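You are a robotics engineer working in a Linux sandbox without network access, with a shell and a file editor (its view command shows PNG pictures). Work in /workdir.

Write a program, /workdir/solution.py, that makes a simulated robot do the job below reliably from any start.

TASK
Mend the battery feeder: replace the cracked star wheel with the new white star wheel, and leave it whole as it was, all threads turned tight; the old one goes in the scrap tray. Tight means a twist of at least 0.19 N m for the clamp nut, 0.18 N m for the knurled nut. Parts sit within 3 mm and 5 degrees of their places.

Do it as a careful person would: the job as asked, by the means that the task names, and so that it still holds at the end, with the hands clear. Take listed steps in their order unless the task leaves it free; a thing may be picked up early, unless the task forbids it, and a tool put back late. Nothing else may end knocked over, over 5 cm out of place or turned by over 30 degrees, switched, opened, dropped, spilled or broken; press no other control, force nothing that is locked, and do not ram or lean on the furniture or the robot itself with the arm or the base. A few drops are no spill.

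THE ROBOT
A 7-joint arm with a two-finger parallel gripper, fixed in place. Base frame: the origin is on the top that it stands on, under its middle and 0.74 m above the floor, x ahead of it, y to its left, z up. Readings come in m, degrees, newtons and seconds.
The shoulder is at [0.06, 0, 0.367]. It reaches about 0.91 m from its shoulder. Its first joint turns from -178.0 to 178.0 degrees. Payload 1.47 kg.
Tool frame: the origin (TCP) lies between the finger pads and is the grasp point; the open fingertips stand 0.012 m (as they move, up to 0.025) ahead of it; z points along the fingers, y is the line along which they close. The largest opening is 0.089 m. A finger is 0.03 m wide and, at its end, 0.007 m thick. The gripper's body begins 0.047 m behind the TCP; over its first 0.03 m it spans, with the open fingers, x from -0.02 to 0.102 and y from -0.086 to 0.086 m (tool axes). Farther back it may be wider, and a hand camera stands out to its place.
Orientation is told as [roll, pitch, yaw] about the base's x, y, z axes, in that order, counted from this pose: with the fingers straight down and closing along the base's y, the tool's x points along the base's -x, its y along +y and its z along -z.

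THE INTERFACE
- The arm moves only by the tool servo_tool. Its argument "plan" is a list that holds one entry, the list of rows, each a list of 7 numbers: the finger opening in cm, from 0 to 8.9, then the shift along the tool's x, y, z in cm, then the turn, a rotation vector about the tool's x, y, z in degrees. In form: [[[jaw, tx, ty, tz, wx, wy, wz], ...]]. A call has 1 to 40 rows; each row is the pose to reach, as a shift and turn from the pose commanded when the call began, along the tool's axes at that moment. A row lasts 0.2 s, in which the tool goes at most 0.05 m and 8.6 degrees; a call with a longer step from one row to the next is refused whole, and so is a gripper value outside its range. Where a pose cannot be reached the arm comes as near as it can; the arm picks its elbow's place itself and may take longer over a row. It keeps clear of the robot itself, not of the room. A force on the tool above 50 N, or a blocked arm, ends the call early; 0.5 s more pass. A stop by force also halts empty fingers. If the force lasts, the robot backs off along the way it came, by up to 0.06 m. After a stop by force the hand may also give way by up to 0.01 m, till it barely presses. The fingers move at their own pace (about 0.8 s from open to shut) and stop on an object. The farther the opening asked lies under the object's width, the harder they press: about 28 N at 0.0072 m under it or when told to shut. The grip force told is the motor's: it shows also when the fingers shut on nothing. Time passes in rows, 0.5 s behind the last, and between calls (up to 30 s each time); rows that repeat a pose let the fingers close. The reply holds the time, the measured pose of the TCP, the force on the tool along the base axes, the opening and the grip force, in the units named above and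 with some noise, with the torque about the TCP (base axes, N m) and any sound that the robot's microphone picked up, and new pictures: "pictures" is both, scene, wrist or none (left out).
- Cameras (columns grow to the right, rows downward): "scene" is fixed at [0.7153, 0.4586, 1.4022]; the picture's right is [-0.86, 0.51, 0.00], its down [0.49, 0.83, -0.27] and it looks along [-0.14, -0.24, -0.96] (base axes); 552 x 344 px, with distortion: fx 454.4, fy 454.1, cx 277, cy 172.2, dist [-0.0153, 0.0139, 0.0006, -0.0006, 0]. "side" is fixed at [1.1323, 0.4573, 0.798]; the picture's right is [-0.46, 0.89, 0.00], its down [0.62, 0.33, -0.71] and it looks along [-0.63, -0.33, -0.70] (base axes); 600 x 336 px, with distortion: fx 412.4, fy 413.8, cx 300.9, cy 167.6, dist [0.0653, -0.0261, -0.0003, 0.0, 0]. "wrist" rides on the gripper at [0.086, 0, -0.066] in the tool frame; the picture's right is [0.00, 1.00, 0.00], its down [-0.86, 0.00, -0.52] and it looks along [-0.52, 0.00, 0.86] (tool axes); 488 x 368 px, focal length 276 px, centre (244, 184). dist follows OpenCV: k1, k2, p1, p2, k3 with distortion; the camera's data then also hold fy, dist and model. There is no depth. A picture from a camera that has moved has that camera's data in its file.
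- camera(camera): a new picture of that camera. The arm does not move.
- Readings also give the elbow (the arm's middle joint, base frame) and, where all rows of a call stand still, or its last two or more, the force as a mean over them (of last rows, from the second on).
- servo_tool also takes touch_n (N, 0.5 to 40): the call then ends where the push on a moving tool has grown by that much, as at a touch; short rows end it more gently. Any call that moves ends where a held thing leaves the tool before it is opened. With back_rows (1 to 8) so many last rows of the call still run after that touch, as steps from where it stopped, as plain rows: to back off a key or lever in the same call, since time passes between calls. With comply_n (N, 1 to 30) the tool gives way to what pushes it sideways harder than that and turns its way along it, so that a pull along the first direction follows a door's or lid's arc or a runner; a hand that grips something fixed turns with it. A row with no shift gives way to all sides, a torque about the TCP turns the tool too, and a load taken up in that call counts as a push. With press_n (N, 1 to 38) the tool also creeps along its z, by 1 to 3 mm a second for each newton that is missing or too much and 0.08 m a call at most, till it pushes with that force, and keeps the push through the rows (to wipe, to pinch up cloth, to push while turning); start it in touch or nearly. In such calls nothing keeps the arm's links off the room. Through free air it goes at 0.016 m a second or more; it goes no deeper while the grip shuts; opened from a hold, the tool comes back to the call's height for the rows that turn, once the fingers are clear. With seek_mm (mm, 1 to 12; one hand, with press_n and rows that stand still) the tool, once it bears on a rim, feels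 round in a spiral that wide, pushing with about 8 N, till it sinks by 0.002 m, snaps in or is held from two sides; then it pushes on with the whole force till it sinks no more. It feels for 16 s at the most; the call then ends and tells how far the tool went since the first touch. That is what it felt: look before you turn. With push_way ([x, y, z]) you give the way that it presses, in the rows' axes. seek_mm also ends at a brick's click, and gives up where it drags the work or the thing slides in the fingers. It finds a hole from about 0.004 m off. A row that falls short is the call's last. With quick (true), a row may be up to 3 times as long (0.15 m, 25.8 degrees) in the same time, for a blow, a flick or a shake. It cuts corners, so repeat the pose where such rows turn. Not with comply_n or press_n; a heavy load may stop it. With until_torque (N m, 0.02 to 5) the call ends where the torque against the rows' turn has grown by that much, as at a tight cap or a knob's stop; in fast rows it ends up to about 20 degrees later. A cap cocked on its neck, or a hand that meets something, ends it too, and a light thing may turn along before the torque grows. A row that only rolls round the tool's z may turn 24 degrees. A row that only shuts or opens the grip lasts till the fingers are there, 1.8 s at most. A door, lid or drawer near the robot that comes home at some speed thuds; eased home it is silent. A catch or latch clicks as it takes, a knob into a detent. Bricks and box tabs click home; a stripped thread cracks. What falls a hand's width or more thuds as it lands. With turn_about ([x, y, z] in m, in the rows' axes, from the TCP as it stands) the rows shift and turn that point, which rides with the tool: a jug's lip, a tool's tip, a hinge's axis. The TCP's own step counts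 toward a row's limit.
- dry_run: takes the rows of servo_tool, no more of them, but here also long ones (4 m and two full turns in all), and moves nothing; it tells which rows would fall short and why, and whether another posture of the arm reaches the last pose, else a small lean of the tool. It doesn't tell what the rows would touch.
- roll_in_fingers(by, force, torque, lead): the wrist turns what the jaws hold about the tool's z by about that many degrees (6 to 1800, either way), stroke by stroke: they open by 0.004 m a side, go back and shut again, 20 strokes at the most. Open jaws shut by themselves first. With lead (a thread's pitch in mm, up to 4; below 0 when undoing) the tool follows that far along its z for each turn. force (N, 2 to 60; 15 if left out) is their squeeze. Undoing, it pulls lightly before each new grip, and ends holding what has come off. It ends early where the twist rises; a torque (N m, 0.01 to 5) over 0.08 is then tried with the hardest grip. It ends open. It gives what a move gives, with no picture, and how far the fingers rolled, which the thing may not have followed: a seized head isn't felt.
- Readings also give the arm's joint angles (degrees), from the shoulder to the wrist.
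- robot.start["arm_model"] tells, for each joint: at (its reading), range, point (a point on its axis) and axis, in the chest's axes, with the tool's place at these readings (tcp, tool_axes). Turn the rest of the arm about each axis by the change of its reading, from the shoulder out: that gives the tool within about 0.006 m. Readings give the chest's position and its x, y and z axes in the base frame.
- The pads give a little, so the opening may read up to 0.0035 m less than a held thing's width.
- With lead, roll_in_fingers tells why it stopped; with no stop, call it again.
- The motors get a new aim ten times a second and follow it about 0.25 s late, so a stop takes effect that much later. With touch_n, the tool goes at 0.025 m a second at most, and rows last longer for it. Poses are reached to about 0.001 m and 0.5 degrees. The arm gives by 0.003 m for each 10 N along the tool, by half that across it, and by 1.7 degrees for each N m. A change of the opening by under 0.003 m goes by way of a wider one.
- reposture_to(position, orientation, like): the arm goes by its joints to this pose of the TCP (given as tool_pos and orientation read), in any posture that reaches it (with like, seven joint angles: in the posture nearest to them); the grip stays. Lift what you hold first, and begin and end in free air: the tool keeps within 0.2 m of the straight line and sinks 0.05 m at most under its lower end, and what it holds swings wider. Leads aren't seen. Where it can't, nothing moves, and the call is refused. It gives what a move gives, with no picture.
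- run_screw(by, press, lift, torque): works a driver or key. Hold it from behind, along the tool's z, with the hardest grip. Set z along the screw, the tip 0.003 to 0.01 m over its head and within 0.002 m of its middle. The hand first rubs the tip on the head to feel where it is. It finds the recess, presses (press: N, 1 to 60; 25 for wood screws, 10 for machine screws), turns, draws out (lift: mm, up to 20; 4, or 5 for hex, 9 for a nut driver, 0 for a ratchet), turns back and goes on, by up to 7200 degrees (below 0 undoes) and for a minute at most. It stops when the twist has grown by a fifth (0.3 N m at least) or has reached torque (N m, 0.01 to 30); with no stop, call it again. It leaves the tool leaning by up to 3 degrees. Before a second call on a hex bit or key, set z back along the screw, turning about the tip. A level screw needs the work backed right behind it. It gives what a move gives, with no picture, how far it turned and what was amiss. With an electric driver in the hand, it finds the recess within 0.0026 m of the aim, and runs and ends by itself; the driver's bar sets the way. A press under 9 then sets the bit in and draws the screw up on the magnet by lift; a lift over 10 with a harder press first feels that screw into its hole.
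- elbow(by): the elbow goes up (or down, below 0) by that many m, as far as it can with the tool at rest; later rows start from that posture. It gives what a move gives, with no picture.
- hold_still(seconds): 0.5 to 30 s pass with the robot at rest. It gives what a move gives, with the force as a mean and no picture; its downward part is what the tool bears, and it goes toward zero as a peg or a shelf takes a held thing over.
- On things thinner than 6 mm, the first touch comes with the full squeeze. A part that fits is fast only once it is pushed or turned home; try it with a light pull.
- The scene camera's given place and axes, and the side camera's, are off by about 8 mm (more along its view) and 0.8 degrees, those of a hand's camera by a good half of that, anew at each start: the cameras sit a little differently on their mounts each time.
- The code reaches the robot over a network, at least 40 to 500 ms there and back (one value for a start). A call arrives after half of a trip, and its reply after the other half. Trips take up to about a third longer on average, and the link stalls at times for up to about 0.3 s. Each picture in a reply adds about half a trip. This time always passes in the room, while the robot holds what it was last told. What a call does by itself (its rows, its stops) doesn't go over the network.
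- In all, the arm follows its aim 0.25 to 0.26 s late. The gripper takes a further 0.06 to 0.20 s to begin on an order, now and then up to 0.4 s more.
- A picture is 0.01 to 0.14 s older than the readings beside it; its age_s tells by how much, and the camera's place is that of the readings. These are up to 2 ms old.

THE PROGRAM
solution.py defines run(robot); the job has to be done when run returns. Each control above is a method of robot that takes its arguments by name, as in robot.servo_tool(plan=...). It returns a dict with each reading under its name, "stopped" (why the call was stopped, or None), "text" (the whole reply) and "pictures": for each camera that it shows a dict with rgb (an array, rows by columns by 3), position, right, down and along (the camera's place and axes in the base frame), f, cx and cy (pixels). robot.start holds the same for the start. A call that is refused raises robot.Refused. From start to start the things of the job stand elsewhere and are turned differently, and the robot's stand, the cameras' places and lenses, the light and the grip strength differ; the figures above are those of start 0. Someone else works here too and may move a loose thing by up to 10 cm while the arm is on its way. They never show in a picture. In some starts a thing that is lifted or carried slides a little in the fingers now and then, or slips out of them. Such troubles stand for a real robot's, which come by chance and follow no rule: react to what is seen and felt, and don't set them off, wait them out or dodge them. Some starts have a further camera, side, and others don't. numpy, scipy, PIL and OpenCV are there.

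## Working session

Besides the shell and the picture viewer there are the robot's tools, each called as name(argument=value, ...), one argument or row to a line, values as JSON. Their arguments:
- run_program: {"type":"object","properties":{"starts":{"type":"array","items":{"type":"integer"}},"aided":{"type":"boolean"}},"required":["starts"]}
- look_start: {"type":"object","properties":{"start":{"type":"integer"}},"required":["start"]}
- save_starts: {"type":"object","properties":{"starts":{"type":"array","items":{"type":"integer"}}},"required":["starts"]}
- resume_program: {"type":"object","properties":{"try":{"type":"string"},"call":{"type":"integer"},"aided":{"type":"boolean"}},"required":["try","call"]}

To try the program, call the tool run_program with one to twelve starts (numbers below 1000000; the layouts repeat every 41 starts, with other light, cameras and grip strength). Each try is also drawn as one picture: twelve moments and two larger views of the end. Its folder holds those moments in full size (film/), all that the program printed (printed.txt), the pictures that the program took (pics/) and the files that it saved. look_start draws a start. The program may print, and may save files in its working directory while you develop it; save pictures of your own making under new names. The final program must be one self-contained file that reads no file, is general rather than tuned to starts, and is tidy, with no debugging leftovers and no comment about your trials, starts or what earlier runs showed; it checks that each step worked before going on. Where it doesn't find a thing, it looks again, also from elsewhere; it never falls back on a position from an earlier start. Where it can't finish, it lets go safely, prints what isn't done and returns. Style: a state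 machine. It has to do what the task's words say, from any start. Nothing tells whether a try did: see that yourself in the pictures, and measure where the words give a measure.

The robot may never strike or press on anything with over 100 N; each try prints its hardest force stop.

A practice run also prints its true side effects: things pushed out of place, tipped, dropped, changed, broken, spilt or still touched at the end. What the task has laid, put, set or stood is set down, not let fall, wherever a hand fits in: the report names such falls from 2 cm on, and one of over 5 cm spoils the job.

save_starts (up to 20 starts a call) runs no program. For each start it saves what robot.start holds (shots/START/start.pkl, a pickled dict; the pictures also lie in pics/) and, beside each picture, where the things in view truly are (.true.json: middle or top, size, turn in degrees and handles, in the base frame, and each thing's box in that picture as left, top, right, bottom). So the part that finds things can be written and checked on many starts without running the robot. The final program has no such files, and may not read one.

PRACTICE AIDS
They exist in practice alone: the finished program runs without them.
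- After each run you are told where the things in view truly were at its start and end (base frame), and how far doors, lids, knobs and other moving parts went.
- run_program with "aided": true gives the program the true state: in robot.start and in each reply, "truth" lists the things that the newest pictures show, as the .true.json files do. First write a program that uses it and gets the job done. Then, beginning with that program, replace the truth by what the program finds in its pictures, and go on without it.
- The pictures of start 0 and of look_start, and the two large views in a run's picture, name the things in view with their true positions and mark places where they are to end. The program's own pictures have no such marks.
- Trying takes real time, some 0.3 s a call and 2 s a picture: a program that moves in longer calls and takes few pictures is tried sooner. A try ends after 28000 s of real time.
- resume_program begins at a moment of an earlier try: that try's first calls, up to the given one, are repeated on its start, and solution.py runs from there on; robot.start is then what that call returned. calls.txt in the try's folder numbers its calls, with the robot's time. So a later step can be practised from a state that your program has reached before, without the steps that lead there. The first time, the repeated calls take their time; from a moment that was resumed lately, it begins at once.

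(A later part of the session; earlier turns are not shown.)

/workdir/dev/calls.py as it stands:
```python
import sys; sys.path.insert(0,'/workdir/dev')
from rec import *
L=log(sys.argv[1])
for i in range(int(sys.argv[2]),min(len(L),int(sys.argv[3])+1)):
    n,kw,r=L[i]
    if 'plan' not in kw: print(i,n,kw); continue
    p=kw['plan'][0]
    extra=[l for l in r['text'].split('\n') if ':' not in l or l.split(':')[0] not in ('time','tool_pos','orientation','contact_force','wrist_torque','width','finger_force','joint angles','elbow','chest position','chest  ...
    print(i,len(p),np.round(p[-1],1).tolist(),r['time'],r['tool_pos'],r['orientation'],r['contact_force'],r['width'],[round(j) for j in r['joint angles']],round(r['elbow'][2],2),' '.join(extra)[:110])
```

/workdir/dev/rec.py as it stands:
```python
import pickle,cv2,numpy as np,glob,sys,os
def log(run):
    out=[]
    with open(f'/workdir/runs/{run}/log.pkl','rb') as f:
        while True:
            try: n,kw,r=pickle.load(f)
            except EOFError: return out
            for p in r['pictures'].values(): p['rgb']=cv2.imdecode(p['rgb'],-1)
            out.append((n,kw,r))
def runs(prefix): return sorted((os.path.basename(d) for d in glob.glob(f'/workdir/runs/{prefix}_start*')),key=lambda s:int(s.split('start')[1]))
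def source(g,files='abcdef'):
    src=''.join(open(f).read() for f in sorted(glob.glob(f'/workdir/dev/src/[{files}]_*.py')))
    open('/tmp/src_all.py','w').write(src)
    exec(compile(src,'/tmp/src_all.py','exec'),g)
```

run_program(
  starts=[20,3,5,36,32,38,11,24],
  aided=true,
)

```text
start 20: the program ran to its end; ended at 989 s after 519 calls; force stops 0; side effects: none; picture: runs/017_start20/film.png
truly, at the start (base frame, m): star wheel middle [0.213, 0.062, 0.011], turned -14.0 degrees; star wheel middle [0.45, 0.13, 0.069], turned 180.0 degrees; clamp disc middle [0.45, 0.13, 0.085], turned 180.0 degrees; guard bar middle [0.45, 0.13, 0.12], turned 180.0 degrees; knurled nut middle [0.552, 0.13, 0.134], turned 180.0 degrees; knurled nut middle [0.348, 0.13, 0.134], turned 180.0 degrees; cracked star wheel middle [0.45, 0.13, 0.031], turned 180.0 degrees; scrap tray top [0.74, 0.05, 0.004], turned 180.0 degrees
truly, at the end (base frame, m): star wheel middle [0.45, 0.13, 0.031], turned 0.0 degrees; star wheel middle [0.45, 0.13, 0.069], turned 180.0 degrees; clamp disc middle [0.45, 0.129, 0.085], turned 169.0 degrees; guard bar middle [0.45, 0.13, 0.12], turned -180.0 degrees; knurled nut middle [0.552, 0.13, 0.134], turned 100.0 degrees; knurled nut middle [0.348, 0.13, 0.134], turned -157.0 degrees; cracked star wheel middle [0.742, 0.049, 0.015], turned 165.0 degrees; scrap tray top [0.74, 0.05, 0.004], turned 180.0 degrees; scrap tray middle [0.74, 0.05, 0.018], turned 180.0 degrees; leaflet middle [0.45, -0.216, 0.133], turned -178.0 degrees
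[376] Trouble: the guard bar has left the fingers.
[461] Trouble: the right knurled nut has left the fingers.
[519] The feeder is mended and the cracked star wheel is in the scrap tray.

start 3: the program ran to its end; ended at 934 s after 496 calls; force stops 0; side effects: none; picture: runs/017_start3/film.png
truly, at the start (base frame, m): star wheel middle [0.246, -0.054, 0.011], turned -72.0 degrees; star wheel middle [0.516, -0.191, 0.069], turned 135.0 degrees; clamp disc middle [0.516, -0.191, 0.085], turned 135.0 degrees; guard bar middle [0.516, -0.191, 0.12], turned 135.0 degrees; knurled nut middle [0.588, -0.263, 0.134], turned 135.0 degrees; knurled nut middle [0.444, -0.119, 0.134], turned 135.0 degrees; cracked star wheel middle [0.516, -0.191, 0.031], turned 135.0 degrees; scrap tray top [0.665, -0.452, 0.004], turned 135.0 degrees; leaflet middle [0.308, -0.45, 0.133], turned 131.0 degrees
truly, at the end (base frame, m): star wheel middle [0.517, -0.191, 0.031], turned -45.0 degrees; star wheel middle [0.517, -0.191, 0.069], turned 135.0 degrees; clamp disc middle [0.517, -0.191, 0.085], turned 137.0 degrees; guard bar middle [0.517, -0.191, 0.12], turned 135.0 degrees; knurled nut middle [0.588, -0.263, 0.134], turned 60.0 degrees; knurled nut middle [0.444, -0.119, 0.134], turned -161.0 degrees; cracked star wheel middle [0.664, -0.452, 0.015], turned 120.0 degrees; scrap tray top [0.665, -0.452, 0.004], turned 135.0 degrees; scrap tray middle [0.665, -0.452, 0.018], turned 135.0 degrees; leaflet middle [0.308, -0.45, 0.133], turned 131.0 degrees
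[283] Trouble: the fingers did not get the blue star wheel.
[496] The feeder is mended and the cracked star wheel is in the scrap tray.

start 5: the program ran to its end; ended at 1244 s after 527 calls; force stops 0; side effects: none; picture: runs/017_start5/film.png
truly, at the start (base frame, m): star wheel middle [0.618, -0.546, 0.011], turned -12.0 degrees; star wheel middle [0.332, -0.446, 0.069], turned -45.0 degrees; clamp disc middle [0.332, -0.446, 0.085], turned -45.0 degrees; guard bar middle [0.332, -0.446, 0.12], turned -45.0 degrees; knurled nut middle [0.26, -0.373, 0.134], turned -45.0 degrees; knurled nut middle [0.404, -0.518, 0.134], turned -45.0 degrees; cracked star wheel middle [0.332, -0.446, 0.031], turned -45.0 degrees; scrap tray top [0.184, -0.184, 0.004], turned -45.0 degrees
truly, at the end (base frame, m): star wheel middle [0.332, -0.446, 0.031], turned -135.0 degrees; star wheel middle [0.332, -0.446, 0.069], turned -45.0 degrees; clamp disc middle [0.333, -0.446, 0.085], turned -48.0 degrees; guard bar middle [0.333, -0.446, 0.12], turned -45.0 degrees; knurled nut middle [0.26, -0.373, 0.134], turned -136.0 degrees; knurled nut middle [0.404, -0.518, 0.134], turned -159.0 degrees; cracked star wheel middle [0.192, -0.192, 0.015], turned -15.0 degrees; scrap tray top [0.184, -0.184, 0.004], turned -45.0 degrees; scrap tray middle [0.184, -0.184, 0.018], turned -45.0 degrees; leaflet middle [0.486, -0.161, 0.133], turned -41.0 degrees
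[388] Trouble: the guard bar does not go on.
[527] The feeder is mended and the cracked star wheel is in the scrap tray.

start 36: the program ran to its end; ended at 979 s after 511 calls; force stops 0; side effects: none; picture: runs/017_start36/film.png
truly, at the start (base frame, m): star wheel middle [0.534, -0.662, 0.011], turned -19.0 degrees; star wheel middle [0.332, -0.446, 0.069], turned -45.0 degrees; clamp disc middle [0.332, -0.446, 0.085], turned -45.0 degrees; guard bar middle [0.332, -0.446, 0.12], turned -45.0 degrees; knurled nut middle [0.26, -0.373, 0.134], turned -45.0 degrees; knurled nut middle [0.404, -0.518, 0.134], turned -45.0 degrees; cracked star wheel middle [0.332, -0.446, 0.031], turned -45.0 degrees; scrap tray top [0.184, -0.184, 0.004], turned -45.0 degrees; leaflet middle [0.659, -0.3, 0.133], turned -41.0 degrees; scrap tray middle [0.184, -0.184, 0.018], turned -45.0 degrees
truly, at the end (base frame, m): star wheel middle [0.333, -0.446, 0.031], turned -135.0 degrees; star wheel middle [0.332, -0.446, 0.069], turned -45.0 degrees; clamp disc middle [0.333, -0.446, 0.085], turned -46.0 degrees; guard bar middle [0.333, -0.446, 0.12], turned -45.0 degrees; knurled nut middle [0.26, -0.373, 0.134], turned -138.0 degrees; knurled nut middle [0.404, -0.518, 0.134], turned -135.0 degrees; cracked star wheel middle [0.187, -0.194, 0.015], turned -15.0 degrees; scrap tray top [0.184, -0.184, 0.004], turned -45.0 degrees; scrap tray middle [0.184, -0.184, 0.018], turned -45.0 degrees
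[511] The feeder is mended and the cracked star wheel is in the scrap tray.

start 32: the program ran to its end; ended at 953 s after 495 calls; force stops 0; side effects: none; picture: runs/017_start32/film.png
truly, at the start (base frame, m): star wheel middle [0.248, 0.117, 0.011], turned -120.0 degrees; star wheel middle [0.45, 0.28, 0.069], turned 180.0 degrees; clamp disc middle [0.45, 0.28, 0.085], turned 180.0 degrees; guard bar middle [0.45, 0.28, 0.12], turned 180.0 degrees; knurled nut middle [0.552, 0.28, 0.134], turned 180.0 degrees; knurled nut middle [0.348, 0.28, 0.134], turned 180.0 degrees; cracked star wheel middle [0.45, 0.28, 0.031], turned 180.0 degrees; scrap tray top [0.74, 0.2, 0.004], turned 180.0 degrees
truly, at the end (base frame, m): star wheel middle [0.45, 0.28, 0.031], turned -90.0 degrees; star wheel middle [0.45, 0.28, 0.069], turned -180.0 degrees; clamp disc middle [0.451, 0.28, 0.085], turned -179.0 degrees; guard bar middle [0.451, 0.28, 0.12], turned 180.0 degrees; knurled nut middle [0.552, 0.28, 0.134], turned 51.0 degrees; knurled nut middle [0.348, 0.28, 0.134], turned 99.0 degrees; cracked star wheel middle [0.713, 0.198, 0.015], turned 165.0 degrees; scrap tray top [0.74, 0.2, 0.004], turned 180.0 degrees; scrap tray middle [0.74, 0.2, 0.018], turned 180.0 degrees; leaflet middle [0.422, -0.105, 0.133], turned 180.0 degrees
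[495] The feeder is mended and the cracked star wheel is in the scrap tray.

start 38: the program ran to its end; ended at 522 s after 230 calls; force stops 0; side effects: none; picture: runs/017_start38/film.png
truly, at the start (base frame, m): star wheel middle [0.229, 0.383, 0.011], turned -154.0 degrees; star wheel middle [0.191, 0.587, 0.069], turned -135.0 degrees; clamp disc middle [0.191, 0.587, 0.085], turned -135.0 degrees; guard bar middle [0.191, 0.587, 0.12], turned -135.0 degrees; knurled nut middle [0.263, 0.659, 0.134], turned -135.0 degrees; knurled nut middle [0.119, 0.515, 0.134], turned -135.0 degrees; cracked star wheel middle [0.191, 0.587, 0.031], turned -135.0 degrees; scrap tray top [0.452, 0.736, 0.004], turned -135.0 degrees; leaflet middle [0.433, 0.294, 0.133], turned -135.0 degrees
truly, at the end (base frame, m): star wheel middle [0.229, 0.383, 0.011], turned -154.0 degrees; spacer ring middle [0.03, 0.423, 0.008], turned -118.0 degrees; star wheel middle [0.351, 0.501, 0.011], turned -150.0 degrees; clamp disc middle [0.017, 0.499, 0.005], turned -100.0 degrees; guard bar middle [0.083, 0.679, 0.005], turned -135.0 degrees; clamp nut middle [0.106, 0.41, 0.011], turned -75.0 degrees; knurled nut middle [0.375, 0.604, 0.01], turned -17.0 degrees; knurled nut middle [-0.032, 0.553, 0.01], turned -141.0 degrees; cracked star wheel middle [0.191, 0.587, 0.031], turned -135.0 degrees; scrap tray top [0.452, 0.736, 0.004], turned -135.0 degrees; leaflet middle [0.433, 0.294, 0.133], turned -135.0 degrees; scrap tray middle [0.452, 0.736, 0.018], turned -135.0 degrees
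[171] Trouble: the arm falls short.
[215] Trouble: the place is out of reach.
[219] Trouble: the place is out of reach.
[223] Trouble: the place is out of reach.
[227] Trouble: the place is out of reach.
[227] giving up

start 11: the program ran to its end; ended at 1035 s after 526 calls; force stops 0; side effects: none; picture: runs/017_start11/film.png
truly, at the start (base frame, m): star wheel middle [0.174, 0.335, 0.011], turned -1.0 degrees; star wheel middle [0.4, 0.23, 0.069], turned 180.0 degrees; clamp disc middle [0.4, 0.23, 0.085], turned 180.0 degrees; guard bar middle [0.4, 0.23, 0.12], turned 180.0 degrees; knurled nut middle [0.502, 0.23, 0.134], turned -180.0 degrees; knurled nut middle [0.298, 0.23, 0.134], turned 180.0 degrees; cracked star wheel middle [0.4, 0.23, 0.031], turned 180.0 degrees; scrap tray top [0.69, 0.15, 0.004], turned -180.0 degrees; leaflet middle [0.504, -0.082, 0.133], turned -179.0 degrees
truly, at the end (base frame, m): star wheel middle [0.4, 0.23, 0.031], turned 0.0 degrees; star wheel middle [0.4, 0.23, 0.069], turned -180.0 degrees; clamp disc middle [0.4, 0.23, 0.085], turned 163.0 degrees; guard bar middle [0.401, 0.23, 0.12], turned 0.0 degrees; knurled nut middle [0.502, 0.23, 0.134], turned 102.0 degrees; knurled nut middle [0.298, 0.23, 0.134], turned 84.0 degrees; cracked star wheel middle [0.689, 0.152, 0.015], turned 150.0 degrees; scrap tray top [0.69, 0.15, 0.004], turned -180.0 degrees; scrap tray middle [0.69, 0.15, 0.018], turned -180.0 degrees; leaflet middle [0.504, -0.082, 0.133], turned -179.0 degrees
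[324] Trouble: the fingers did not get the clamp nut.
[526] The feeder is mended and the cracked star wheel is in the scrap tray.

start 24: the program ran to its end; ended at 195 s after 74 calls; force stops 0; side effects: none; picture: runs/017_start24/film.png
truly, at the start (base frame, m): star wheel middle [0.242, -0.182, 0.011], turned -118.0 degrees; star wheel middle [0.446, -0.332, 0.069], turned 135.0 degrees; clamp disc middle [0.446, -0.332, 0.085], turned 135.0 degrees; guard bar middle [0.446, -0.332, 0.12], turned 135.0 degrees; clamp nut middle [0.446, -0.332, 0.102], turned 135.0 degrees; knurled nut middle [0.518, -0.404, 0.134], turned 135.0 degrees; knurled nut middle [0.373, -0.26, 0.134], turned 135.0 degrees; cracked star wheel middle [0.446, -0.332, 0.031], turned 135.0 degrees; scrap tray top [0.594, -0.594, 0.004], turned 135.0 degrees; leaflet middle [0.187, -0.411, 0.133], turned 135.0 degrees
truly, at the end (base frame, m): star wheel middle [0.242, -0.182, 0.011], turned -118.0 degrees; star wheel middle [0.446, -0.332, 0.069], turned 135.0 degrees; clamp disc middle [0.446, -0.332, 0.085], turned 135.0 degrees; guard bar middle [0.446, -0.332, 0.12], turned 135.0 degrees; knurled nut middle [0.518, -0.404, 0.134], turned 135.0 degrees; knurled nut middle [0.373, -0.26, 0.134], turned 135.0 degrees; cracked star wheel middle [0.446, -0.332, 0.031], turned 135.0 degrees; scrap tray top [0.594, -0.594, 0.004], turned 135.0 degrees; leaflet middle [0.187, -0.411, 0.133], turned 135.0 degrees; scrap tray middle [0.594, -0.594, 0.018], turned 135.0 degrees
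[17] Trouble: there is no room to put the left knurled nut down.
[35] Trouble: there is no room to put the left knurled nut down.
[53] Trouble: there is no room to put the left knurled nut down.
[71] Trouble: there is no room to put the left knurled nut down.
[71] giving up
```

```bash
cd /workdir; grep -A14 "guard bar has left" runs/017_start20/trace.txt | cut -c1-170; grep -B4 -A14 "nut has left" runs/017_start20/trace.txt | cut -c1-170; echo == 5;  grep -B12 -A22 "does not go on" runs/017_start5/trace.txt | cut -c1-190; echo == 32; grep "tray" runs/017_start32/trace.txt | cut -c1-150; grep -h "spot scrap tray" runs/017_*/trace.txt
```

```text
[376 706s] PRINT Trouble: the guard bar has left the fingers.
[376 706s] RECOVER guard bar seat
[378 710s] SEARCH guard bar seat
[380 712s]   spot guard bar [446.4, 271.5, 0.0] y-0.4 l0.0 sup 0.94
[380 712s] PICK_UP guard bar seat
[382 716s]   spot guard bar [446.8, 271.5, 0.0] y-0.4 l0.0 sup 0.93
[387 724s] FIT guard bar seat
[391 730s]   held guard bar [0.2, -0.2, 0.0] y-0.1 l0.1 in hand [-2.2, 0.2, 26.1] y-0.1 l172.3 sup 0.91
[391 730s]   feeder_in [0.0, -0.1, 0.0] y0.0 l0.0 sup 0.94
[396 737s]   feel_down foot 114.6 aim 111.0 F [-0.2, 0.0, 5.7]
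[399 741s]   seated guard bar [0.2, -0.6, -0.1] y0.2 l0.0 sup 0.89
[399 741s] PICK_UP left knurled nut seat
[402 746s]   spot left knurled nut [619.6, 271.0, 0.0] y12.2 l0.0 sup 0.78
[409 754s] FIT left knurled nut seat
[413 762s]   held left knurled nut [-0.0, 0.7, -0.0] y19.0 l0.1 in hand [-0.8, -0.5, 28.3] y-63.7 l179.9 sup 0.79
[453 850s]   spot right knurled nut [330.8, 1.0, 0.0] y17.5 l0.0 sup 0.86
[459 857s] FIT right knurled nut seat
[461 861s]   sound: ['heard: thud']
[461 861s]   stop: the held thing left the tool; the commanded pose is now the  [0.3445, 0.0534, 0.185] [0.1, 1.1, -0.3] 0.0
[461 861s] PRINT Trouble: the right knurled nut has left the fingers.
[461 861s] RECOVER right knurled nut seat
[463 864s] SEARCH right knurled nut seat
[465 867s]   spot right knurled nut [338.2, 22.4, 0.0] y7.1 l0.0 sup 0.89
[465 867s] PICK_UP right knurled nut seat
[468 874s]   spot right knurled nut [338.6, 22.8, 0.0] y7.7 l0.0 sup 0.91
[473 881s] FIT right knurled nut seat
[477 890s]   held right knurled nut [0.5, 1.0, -0.0] y-0.2 l0.1 in hand [-1.2, -0.4, 28.3] y-90.1 l179.7 sup 0.90
[477 890s]   feeder_in [-0.1, 0.1, 0.0] y0.0 l0.0 sup 0.89
[482 896s]   feel_down foot 131.0 aim 125.0 F [0.7, -0.3, 0.4]
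[482 896s] START_THREAD right knurled nut seat
[486 907s]   resists_pull True
[490 912s] RUN_DOWN right knurled nut seat
[504 962s]   stop: stopped in row 6: the torque grew by the amount asked; the c [0.348, 0.1301, 0.1532] [1.2, 0.4, -0.5] -0.11
[504 962s] TIGHTEN right knurled nut seat
== 5
[356 818s] TIGHTEN clamp nut seat
[364 831s]   seated clamp nut [-0.3, 0.3, -0.1] y17.4 l0.0 sup 0.85
[364 831s]   twists [-0.02, 0.0, 0.22, 0.25, 0.33, 0.01, -0.04, 0.0] grip 0.1
[364 831s] PICK_UP guard bar seat
[367 837s]   spot guard bar [231.8, -544.6, 0.0] y135.1 l0.0 sup 0.79
[374 849s] FIT guard bar seat
[378 857s]   held guard bar [-0.6, -0.0, -0.1] y-0.1 l0.2 in hand [-2.9, 0.0, 26.6] y-0.1 l172.0 sup 0.83
[378 857s]   feeder_in [-0.0, -0.0, 0.0] y-0.0 l0.0 sup 0.90
[382 863s]   feel_down foot 131.5 aim 111.0 F [-0.5, 0.2, 2.4]
[384 882s]   feel_down foot 130.1 aim 111.0 F [0.4, 0.0, 1.0]
[386 902s]   feel_down foot 128.6 aim 111.0 F [-0.7, -0.4, 4.2]
[388 921s]   feel_down foot 127.3 aim 111.0 F [-3.1, 2.8, 9.1]
[388 921s] PRINT Trouble: the guard bar does not go on.
[388 921s] RECOVER guard bar seat
[389 923s] PUT_DOWN guard bar table
[393 929s]   held guard bar [-0.0, -0.1, 4.0] y-0.2 l0.2 in hand [-2.4, 0.2, 22.7] y0.1 l171.8 sup 0.82
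[395 935s]   feel_down foot 2.3 aim -6.0 F [-0.8, 0.3, -0.3]
[398 940s]   spot guard bar [238.6, -551.0, 0.0] y134.8 l0.0 sup 0.90
[398 940s] PICK_UP guard bar seat
[400 943s]   spot guard bar [238.8, -550.6, 0.0] y134.8 l0.0 sup 0.89
[407 955s] FIT guard bar seat
[411 961s]   held guard bar [-0.3, 0.4, -0.1] y0.1 l0.2 in hand [-3.1, -0.4, 26.6] y0.2 l171.6 sup 0.82
[411 961s]   feeder_in [0.0, 0.1, 0.0] y0.0 l0.0 sup 0.89
[416 970s]   feel_down foot 115.0 aim 111.0 F [0.0, 0.6, -1.0]
[419 975s]   seated guard bar [-0.1, -0.0, -0.1] y-0.1 l0.0 sup 0.81
[419 975s] PICK_UP left knurled nut seat
[422 980s]   spot left knurled nut [318.4, -260.9, 0.0] y10.9 l0.0 sup 0.92
[427 989s] FIT left knurled nut seat
[431 998s]   held left knurled nut [0.4, 0.3, -0.0] y0.1 l0.1 in hand [0.3, 0.5, 28.2] y120.2 l179.6 sup 0.67
[431 998s]   feeder_in [0.0, 0.2, 0.0] y-0.0 l0.0 sup 0.81
[436 1006s]   feel_down foot 131.1 aim 125.0 F [1.0, -0.2, -0.1]
[436 1006s] START_THREAD left knurled nut seat
[440 1018s]   resists_pull True
[444 1024s] RUN_DOWN left knurled nut seat
[458 1080s]   stop: stopped in row 6: the torque grew by the amount asked; the c [0.2603, -0.3733, 0.1536] [0.5, 0.0, 0.2] -0.17
== 32
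[17 26s]   spot scrap tray [737.4, 199.6, 0.0] y-1.0 l0.0 sup 0.89
[211 437s]   spot scrap tray [712.2, 197.1, 0.0] y0.1 l0.0 sup 0.57
[211 437s] PICK_UP cracked star wheel tray
[220 453s] PUT_DOWN cracked star wheel tray
[492 942s]   spot scrap tray None sup 0.49
[494 951s]   spot scrap tray [735.8, 197.3, 0.0] y0.1 l0.0 sup 0.75
[495 953s] PRINT The feeder is mended and the cracked star wheel is in the scrap tray.
[17 28s]   spot scrap tray [690.1, 149.6, 0.0] y-1.4 l0.0 sup 0.93
[211 454s]   spot scrap tray [689.4, 151.1, 0.0] y0.6 l0.0 sup 0.70
[523 1026s]   spot scrap tray None sup 0.50
[525 1032s]   spot scrap tray [689.7, 175.4, 0.0] y-0.1 l0.0 sup 0.54
[17 26s]   spot scrap tray [738.6, 50.7, 0.0] y-179.9 l0.0 sup 0.94
[212 432s]   spot scrap tray [740.0, 49.7, 0.0] y-0.1 l0.0 sup 0.78
[516 978s]   spot scrap tray None sup 0.50
[518 987s]   spot scrap tray [736.1, 27.4, 0.0] y-0.0 l0.0 sup 0.52
[17 32s]   spot scrap tray [591.6, -593.7, 0.0] y135.3 l0.0 sup 0.88
[35 83s]   spot scrap tray [591.7, -593.2, 0.0] y135.0 l0.0 sup 0.89
[53 132s]   spot scrap tray [592.4, -592.9, 0.0] y135.1 l0.0 sup 0.88
[71 177s]   spot scrap tray [592.3, -593.1, 0.0] y135.1 l0.0 sup 0.88
[17 27s]   spot scrap tray [662.8, -452.5, 0.0] y135.3 l0.0 sup 0.83
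[210 423s]   spot scrap tray [664.2, -451.6, 0.0] y135.2 l0.0 sup 0.69
[495 932s]   spot scrap tray [657.5, -458.8, 0.0] y135.0 l0.0 sup 0.53
[17 26s]   spot scrap tray [737.4, 199.6, 0.0] y-1.0 l0.0 sup 0.89
[211 437s]   spot scrap tray [712.2, 197.1, 0.0] y0.1 l0.0 sup 0.57
[492 942s]   spot scrap tray None sup 0.49
[494 951s]   spot scrap tray [735.8, 197.3, 0.0] y0.1 l0.0 sup 0.75
[17 29s]   spot scrap tray None sup 0.92
[17 29s]   spot scrap tray [183.3, -186.0, 0.0] y134.8 l0.0 sup 0.80
[215 439s]   spot scrap tray [182.5, -186.1, 0.0] y134.8 l0.0 sup 0.75
[498 949s]   spot scrap tray None sup 0.43
[500 953s]   spot scrap tray None sup 0.46
[502 959s]   spot scrap tray None sup 0.38
[504 963s]   spot scrap tray None sup 0.00
[506 967s]   spot scrap tray None sup 0.00
[508 972s]   spot scrap tray None sup 0.44
[510 976s]   spot scrap tray [176.0, -192.9, 0.0] y134.8 l0.0 sup 0.60
[17 32s]   spot scrap tray [448.7, 734.7, 0.0] y45.4 l0.0 sup 0.88
[215 493s]   spot scrap tray [451.8, 734.5, 0.0] y45.0 l0.0 sup 0.72
[219 502s]   spot scrap tray [451.7, 734.5, 0.0] y45.0 l0.0 sup 0.72
[223 510s]   spot scrap tray [451.6, 734.5, 0.0] y45.0 l0.0 sup 0.72
[227 519s]   spot scrap tray [451.7, 734.5, 0.0] y45.1 l0.0 sup 0.70
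[17 34s]   spot scrap tray None sup 0.85
[17 34s]   spot scrap tray [187.0, -183.4, 0.0] y135.0 l0.0 sup 0.64
[213 512s]   spot scrap tray [186.6, -183.3, 0.0] y135.1 l0.0 sup 0.64
[516 1215s]   spot scrap tray None sup 0.48
[518 1220s]   spot scrap tray None sup 0.38
[520 1226s]   spot scrap tray None sup 0.41
[522 1231s]   spot scrap tray None sup 0.00
[524 1236s]   spot scrap tray None sup 0.00
[526 1241s]   spot scrap tray [198.3, -170.3, 0.0] y135.2 l0.0 sup 0.70
```

```bash
cd /workdir; grep -B6 -A6 "falls short" runs/017_start38/trace.txt | cut -c1-170;  python3 dev/calls.py 017_start38 166 173; tail -12 runs/017_start38/trace.txt; head -5 runs/017_start24/trace.txt; grep -h twists runs/017_*/trace.txt; grep -h "aim 111" runs/017_*/trace.txt
```

```text
[156 389s]   seated clamp disc [-0.0, 0.3, 0.1] y-0.0 l0.0 sup 0.89
[161 396s] PUT_DOWN clamp disc table
[165 404s]   held clamp disc [-0.7, 0.1, -0.1] y0.0 l0.0 in hand [0.7, -0.3, 25.7] y149.7 l180.0 sup 0.85
[167 409s]   feel_down foot -0.1 aim -6.0 F [-0.7, -1.2, 0.9]
[170 414s]   spot clamp disc [16.5, 499.3, 0.0] y0.0 l0.0 sup 0.73
[170 414s] PICK_UP blue star wheel table
[171 416s] PRINT Trouble: the arm falls short.
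[171 416s] RECOVER blue star wheel table
[173 420s] PICK_UP blue star wheel table
[176 425s]   seated blue star wheel [-0.0, 0.3, -0.4] y-0.0 l0.0 sup 0.82
[183 437s] PUT_DOWN blue star wheel table
[187 442s]   held blue star wheel [0.0, -0.2, 0.2] y-0.1 l0.1 in hand [-0.5, -0.2, 34.3] y165.3 l179.5 sup 0.78
[189 448s]   feel_down foot -0.1 aim -6.0 F [0.3, -0.5, 0.5]
166 2 [0.0, -0.1, 0.1, 0.7, 0.0, 0.1, -0.0] 405.4 [0.0168, 0.4991, 0.0641] [0.0, -0.1, -135.4] [-0.8, -0.4, -2.5] 0.0401 [92, 33, 2, 121, -3, 26, 52] 0.58 
167 16 [0.0, 0.0, 0.0, 4.4, -0.0, -0.0, -0.0] 409.2 [0.0164, 0.4986, 0.0256] [0.0, -0.1, -135.4] [-0.7, -1.2, 0.9] 0.0401 [93, 39, 2, 119, -3, 22, 53] 0.56 stopped in row 15: the force on the tool changed by as much as was asked; the commanded pose now lies on the r
168 1 [5.6, 0.0, 0.0, 0.0, 0.0, 0.0, 0.0] 410.6 [0.0165, 0.4986, 0.0256] [0.0, -0.1, -135.4] [1.1, -0.2, -0.1] 0.0557 [93, 39, 2, 119, -3, 22, 53] 0.56 
169 5 [5.6, -0.0, -0.0, -6.0, -0.0, -0.0, -0.0] 412.4 [0.0159, 0.4993, 0.0857] [-0.2, 0.0, -135.4] [0.6, -0.6, -0.5] 0.0557 [92, 30, 3, 121, -3, 29, 52] 0.6 
170 2 [5.6, 0.0, 0.0, 0.0, 0.0, 0.0, 0.0] 413.5 [0.016, 0.4993, 0.0854] [-0.1, 0.0, -135.4] [0.1, -0.3, 0.3] 0.0557 [92, 30, 3, 121, -3, 29, 52] 0.59 
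171 4 [5.6, 0.0, -0.0, -9.2, 0.0, 0.0, 0.0] 415.9 [0.0198, 0.4949, 0.1758] [-0.1, 0.0, -135.4] [0.2, 0.6, -0.3] 0.0557 [90, 17, 4, 122, -2, 41, 51] 0.63 
172 1 [5.0, 0.0, 0.0, 0.0, 0.0, 0.0, 0.0] 417.6 [0.0198, 0.4951, 0.1757] [-0.1, 0.0, -135.4] [-0.6, 0.2, -0.8] 0.0499 [90, 17, 4, 122, -2, 41, 51] 0.63 
173 7 [5.0, 0.0, -0.0, -5.0, 0.0, 0.0, 0.0] 419.7 [0.016, 0.4973, 0.2279] [-0.1, 0.0, -135.4] [0.5, -1.4, 0.6] 0.0499 [90, 12, 5, 119, -1, 49, 51] 0.64 
[219 502s] PICK_UP cracked star wheel tray
[219 502s] PRINT Trouble: the place is out of reach.
[219 502s] RECOVER cracked star wheel tray
[223 510s]   spot scrap tray [451.6, 734.5, 0.0] y45.0 l0.0 sup 0.72
[223 510s] PICK_UP cracked star wheel tray
[223 510s] PRINT Trouble: the place is out of reach.
[223 510s] RECOVER cracked star wheel tray
[227 519s]   spot scrap tray [451.7, 734.5, 0.0] y45.1 l0.0 sup 0.70
[227 519s] PICK_UP cracked star wheel tray
[227 519s] PRINT Trouble: the place is out of reach.
[227 519s] GIVE_UP cracked star wheel tray
[227 519s] PRINT giving up
[0 0s] SURVEY  None
[17 32s]   spot scrap tray [591.6, -593.7, 0.0] y135.3 l0.0 sup 0.88
[17 32s]   spot white star wheel None sup 0.02
[17 32s]   spot white star wheel [240.6, -181.0, 0.0] y62.1 l0.0 sup 0.85
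[17 32s] PRINT Trouble: there is no room to put the left knurled nut down.
[374 735s]   twists [0.01, 0.01, 0.29, 0.31, -0.03, 0.0, -0.02] grip 0.0
[468 909s]   twists [0.01, -0.01, 0.15, 0.11, 0.14, 0.15, 0.17, 0.23, 0.3, 0.34, -0.01, -0.02, 0.01] grip 0.0
[521 1020s]   twists [0.01, 0.02, 0.14, 0.17, 0.21, 0.15, 0.08, 0.21, 0.24, 0.33, 0.13, 0.37, 0.46, 0.02, 0.01, -0.01] grip 0.1
[365 690s]   twists [0.02, 0.0, 0.25, 0.29, 0.3, 0.32, -0.01, 0.04, -0.02] grip 0.2
[450 845s]   twists [-0.02, 0.03, 0.15, 0.13, 0.29, 0.23, 0.4, -0.01, -0.05, 0.0] grip 0.1
[514 972s]   twists [-0.01, -0.07, 0.18, 0.19, 0.24, 0.27, 0.36, -0.02, -0.02, -0.03] grip 0.1
[374 693s]   twists [0.01, 0.03, 0.27, 0.35, -0.01, -0.02, 0.0] grip 0.0
[440 823s]   twists [-0.01, -0.04, 0.11, 0.18, 0.24, 0.32, 0.03, -0.02, -0.02] grip 0.0
[493 926s]   twists [-0.01, -0.06, 0.12, 0.11, 0.12, 0.18, 0.21, 0.31, 0.36, 0.0, -0.02, 0.0] grip 0.1
[366 696s]   twists [0.03, 0.0, 0.24, 0.33, 0.31, 0.02, 0.02, 0.01] grip 0.1
[438 831s]   twists [-0.04, -0.07, 0.15, 0.16, 0.12, 0.27, 0.36, -0.02, 0.01, 0.0] grip 0.1
[490 937s]   twists [0.01, 0.03, 0.12, 0.19, 0.18, 0.23, 0.31, 0.26, 0.37, -0.03, 0.0, -0.02] grip 0.1
[366 697s]   twists [-0.02, 0.01, 0.25, 0.28, 0.31, -0.01, 0.0, 0.0] grip 0.0
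[444 839s]   twists [0.0, -0.03, 0.22, 0.11, 0.18, 0.17, 0.14, 0.16, 0.26, 0.28, 0.41, 0.02, -0.03, 0.0] grip 0.0
[496 945s]   twists [-0.03, -0.03, 0.1, 0.15, 0.12, 0.21, 0.21, 0.16, 0.26, 0.3, 0.01, 0.05, -0.01] grip 0.0
[364 831s]   twists [-0.02, 0.0, 0.22, 0.25, 0.33, 0.01, -0.04, 0.0] grip 0.1
[465 1090s]   twists [-0.03, -0.02, 0.32, 0.33, -0.02, 0.0, -0.01] grip 0.1
[514 1210s]   twists [0.0, -0.01, 0.2, 0.15, 0.21, 0.21, 0.24, 0.39, -0.03, 0.03, -0.01] grip 0.1
[391 763s]   feel_down foot 114.7 aim 111.0 F [-0.1, -0.1, 0.1]
[396 737s]   feel_down foot 114.6 aim 111.0 F [-0.2, 0.0, 5.7]
[389 714s]   feel_down foot 131.2 aim 111.0 F [-0.6, -0.1, 0.3]
[391 721s]   feel_down foot 113.8 aim 111.0 F [-2.9, 1.3, 4.7]
[384 723s]   feel_down foot 115.0 aim 111.0 F [-3.3, -1.1, 0.9]
[384 723s]   feel_down foot 131.6 aim 111.0 F [-0.3, -0.7, -0.2]
[386 729s]   feel_down foot 114.5 aim 111.0 F [0.2, 0.8, 3.1]
[382 863s]   feel_down foot 131.5 aim 111.0 F [-0.5, 0.2, 2.4]
[384 882s]   feel_down foot 130.1 aim 111.0 F [0.4, 0.0, 1.0]
[386 902s]   feel_down foot 128.6 aim 111.0 F [-0.7, -0.4, 4.2]
[388 921s]   feel_down foot 127.3 aim 111.0 F [-3.1, 2.8, 9.1]
[416 970s]   feel_down foot 115.0 aim 111.0 F [0.0, 0.6, -1.0]
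```

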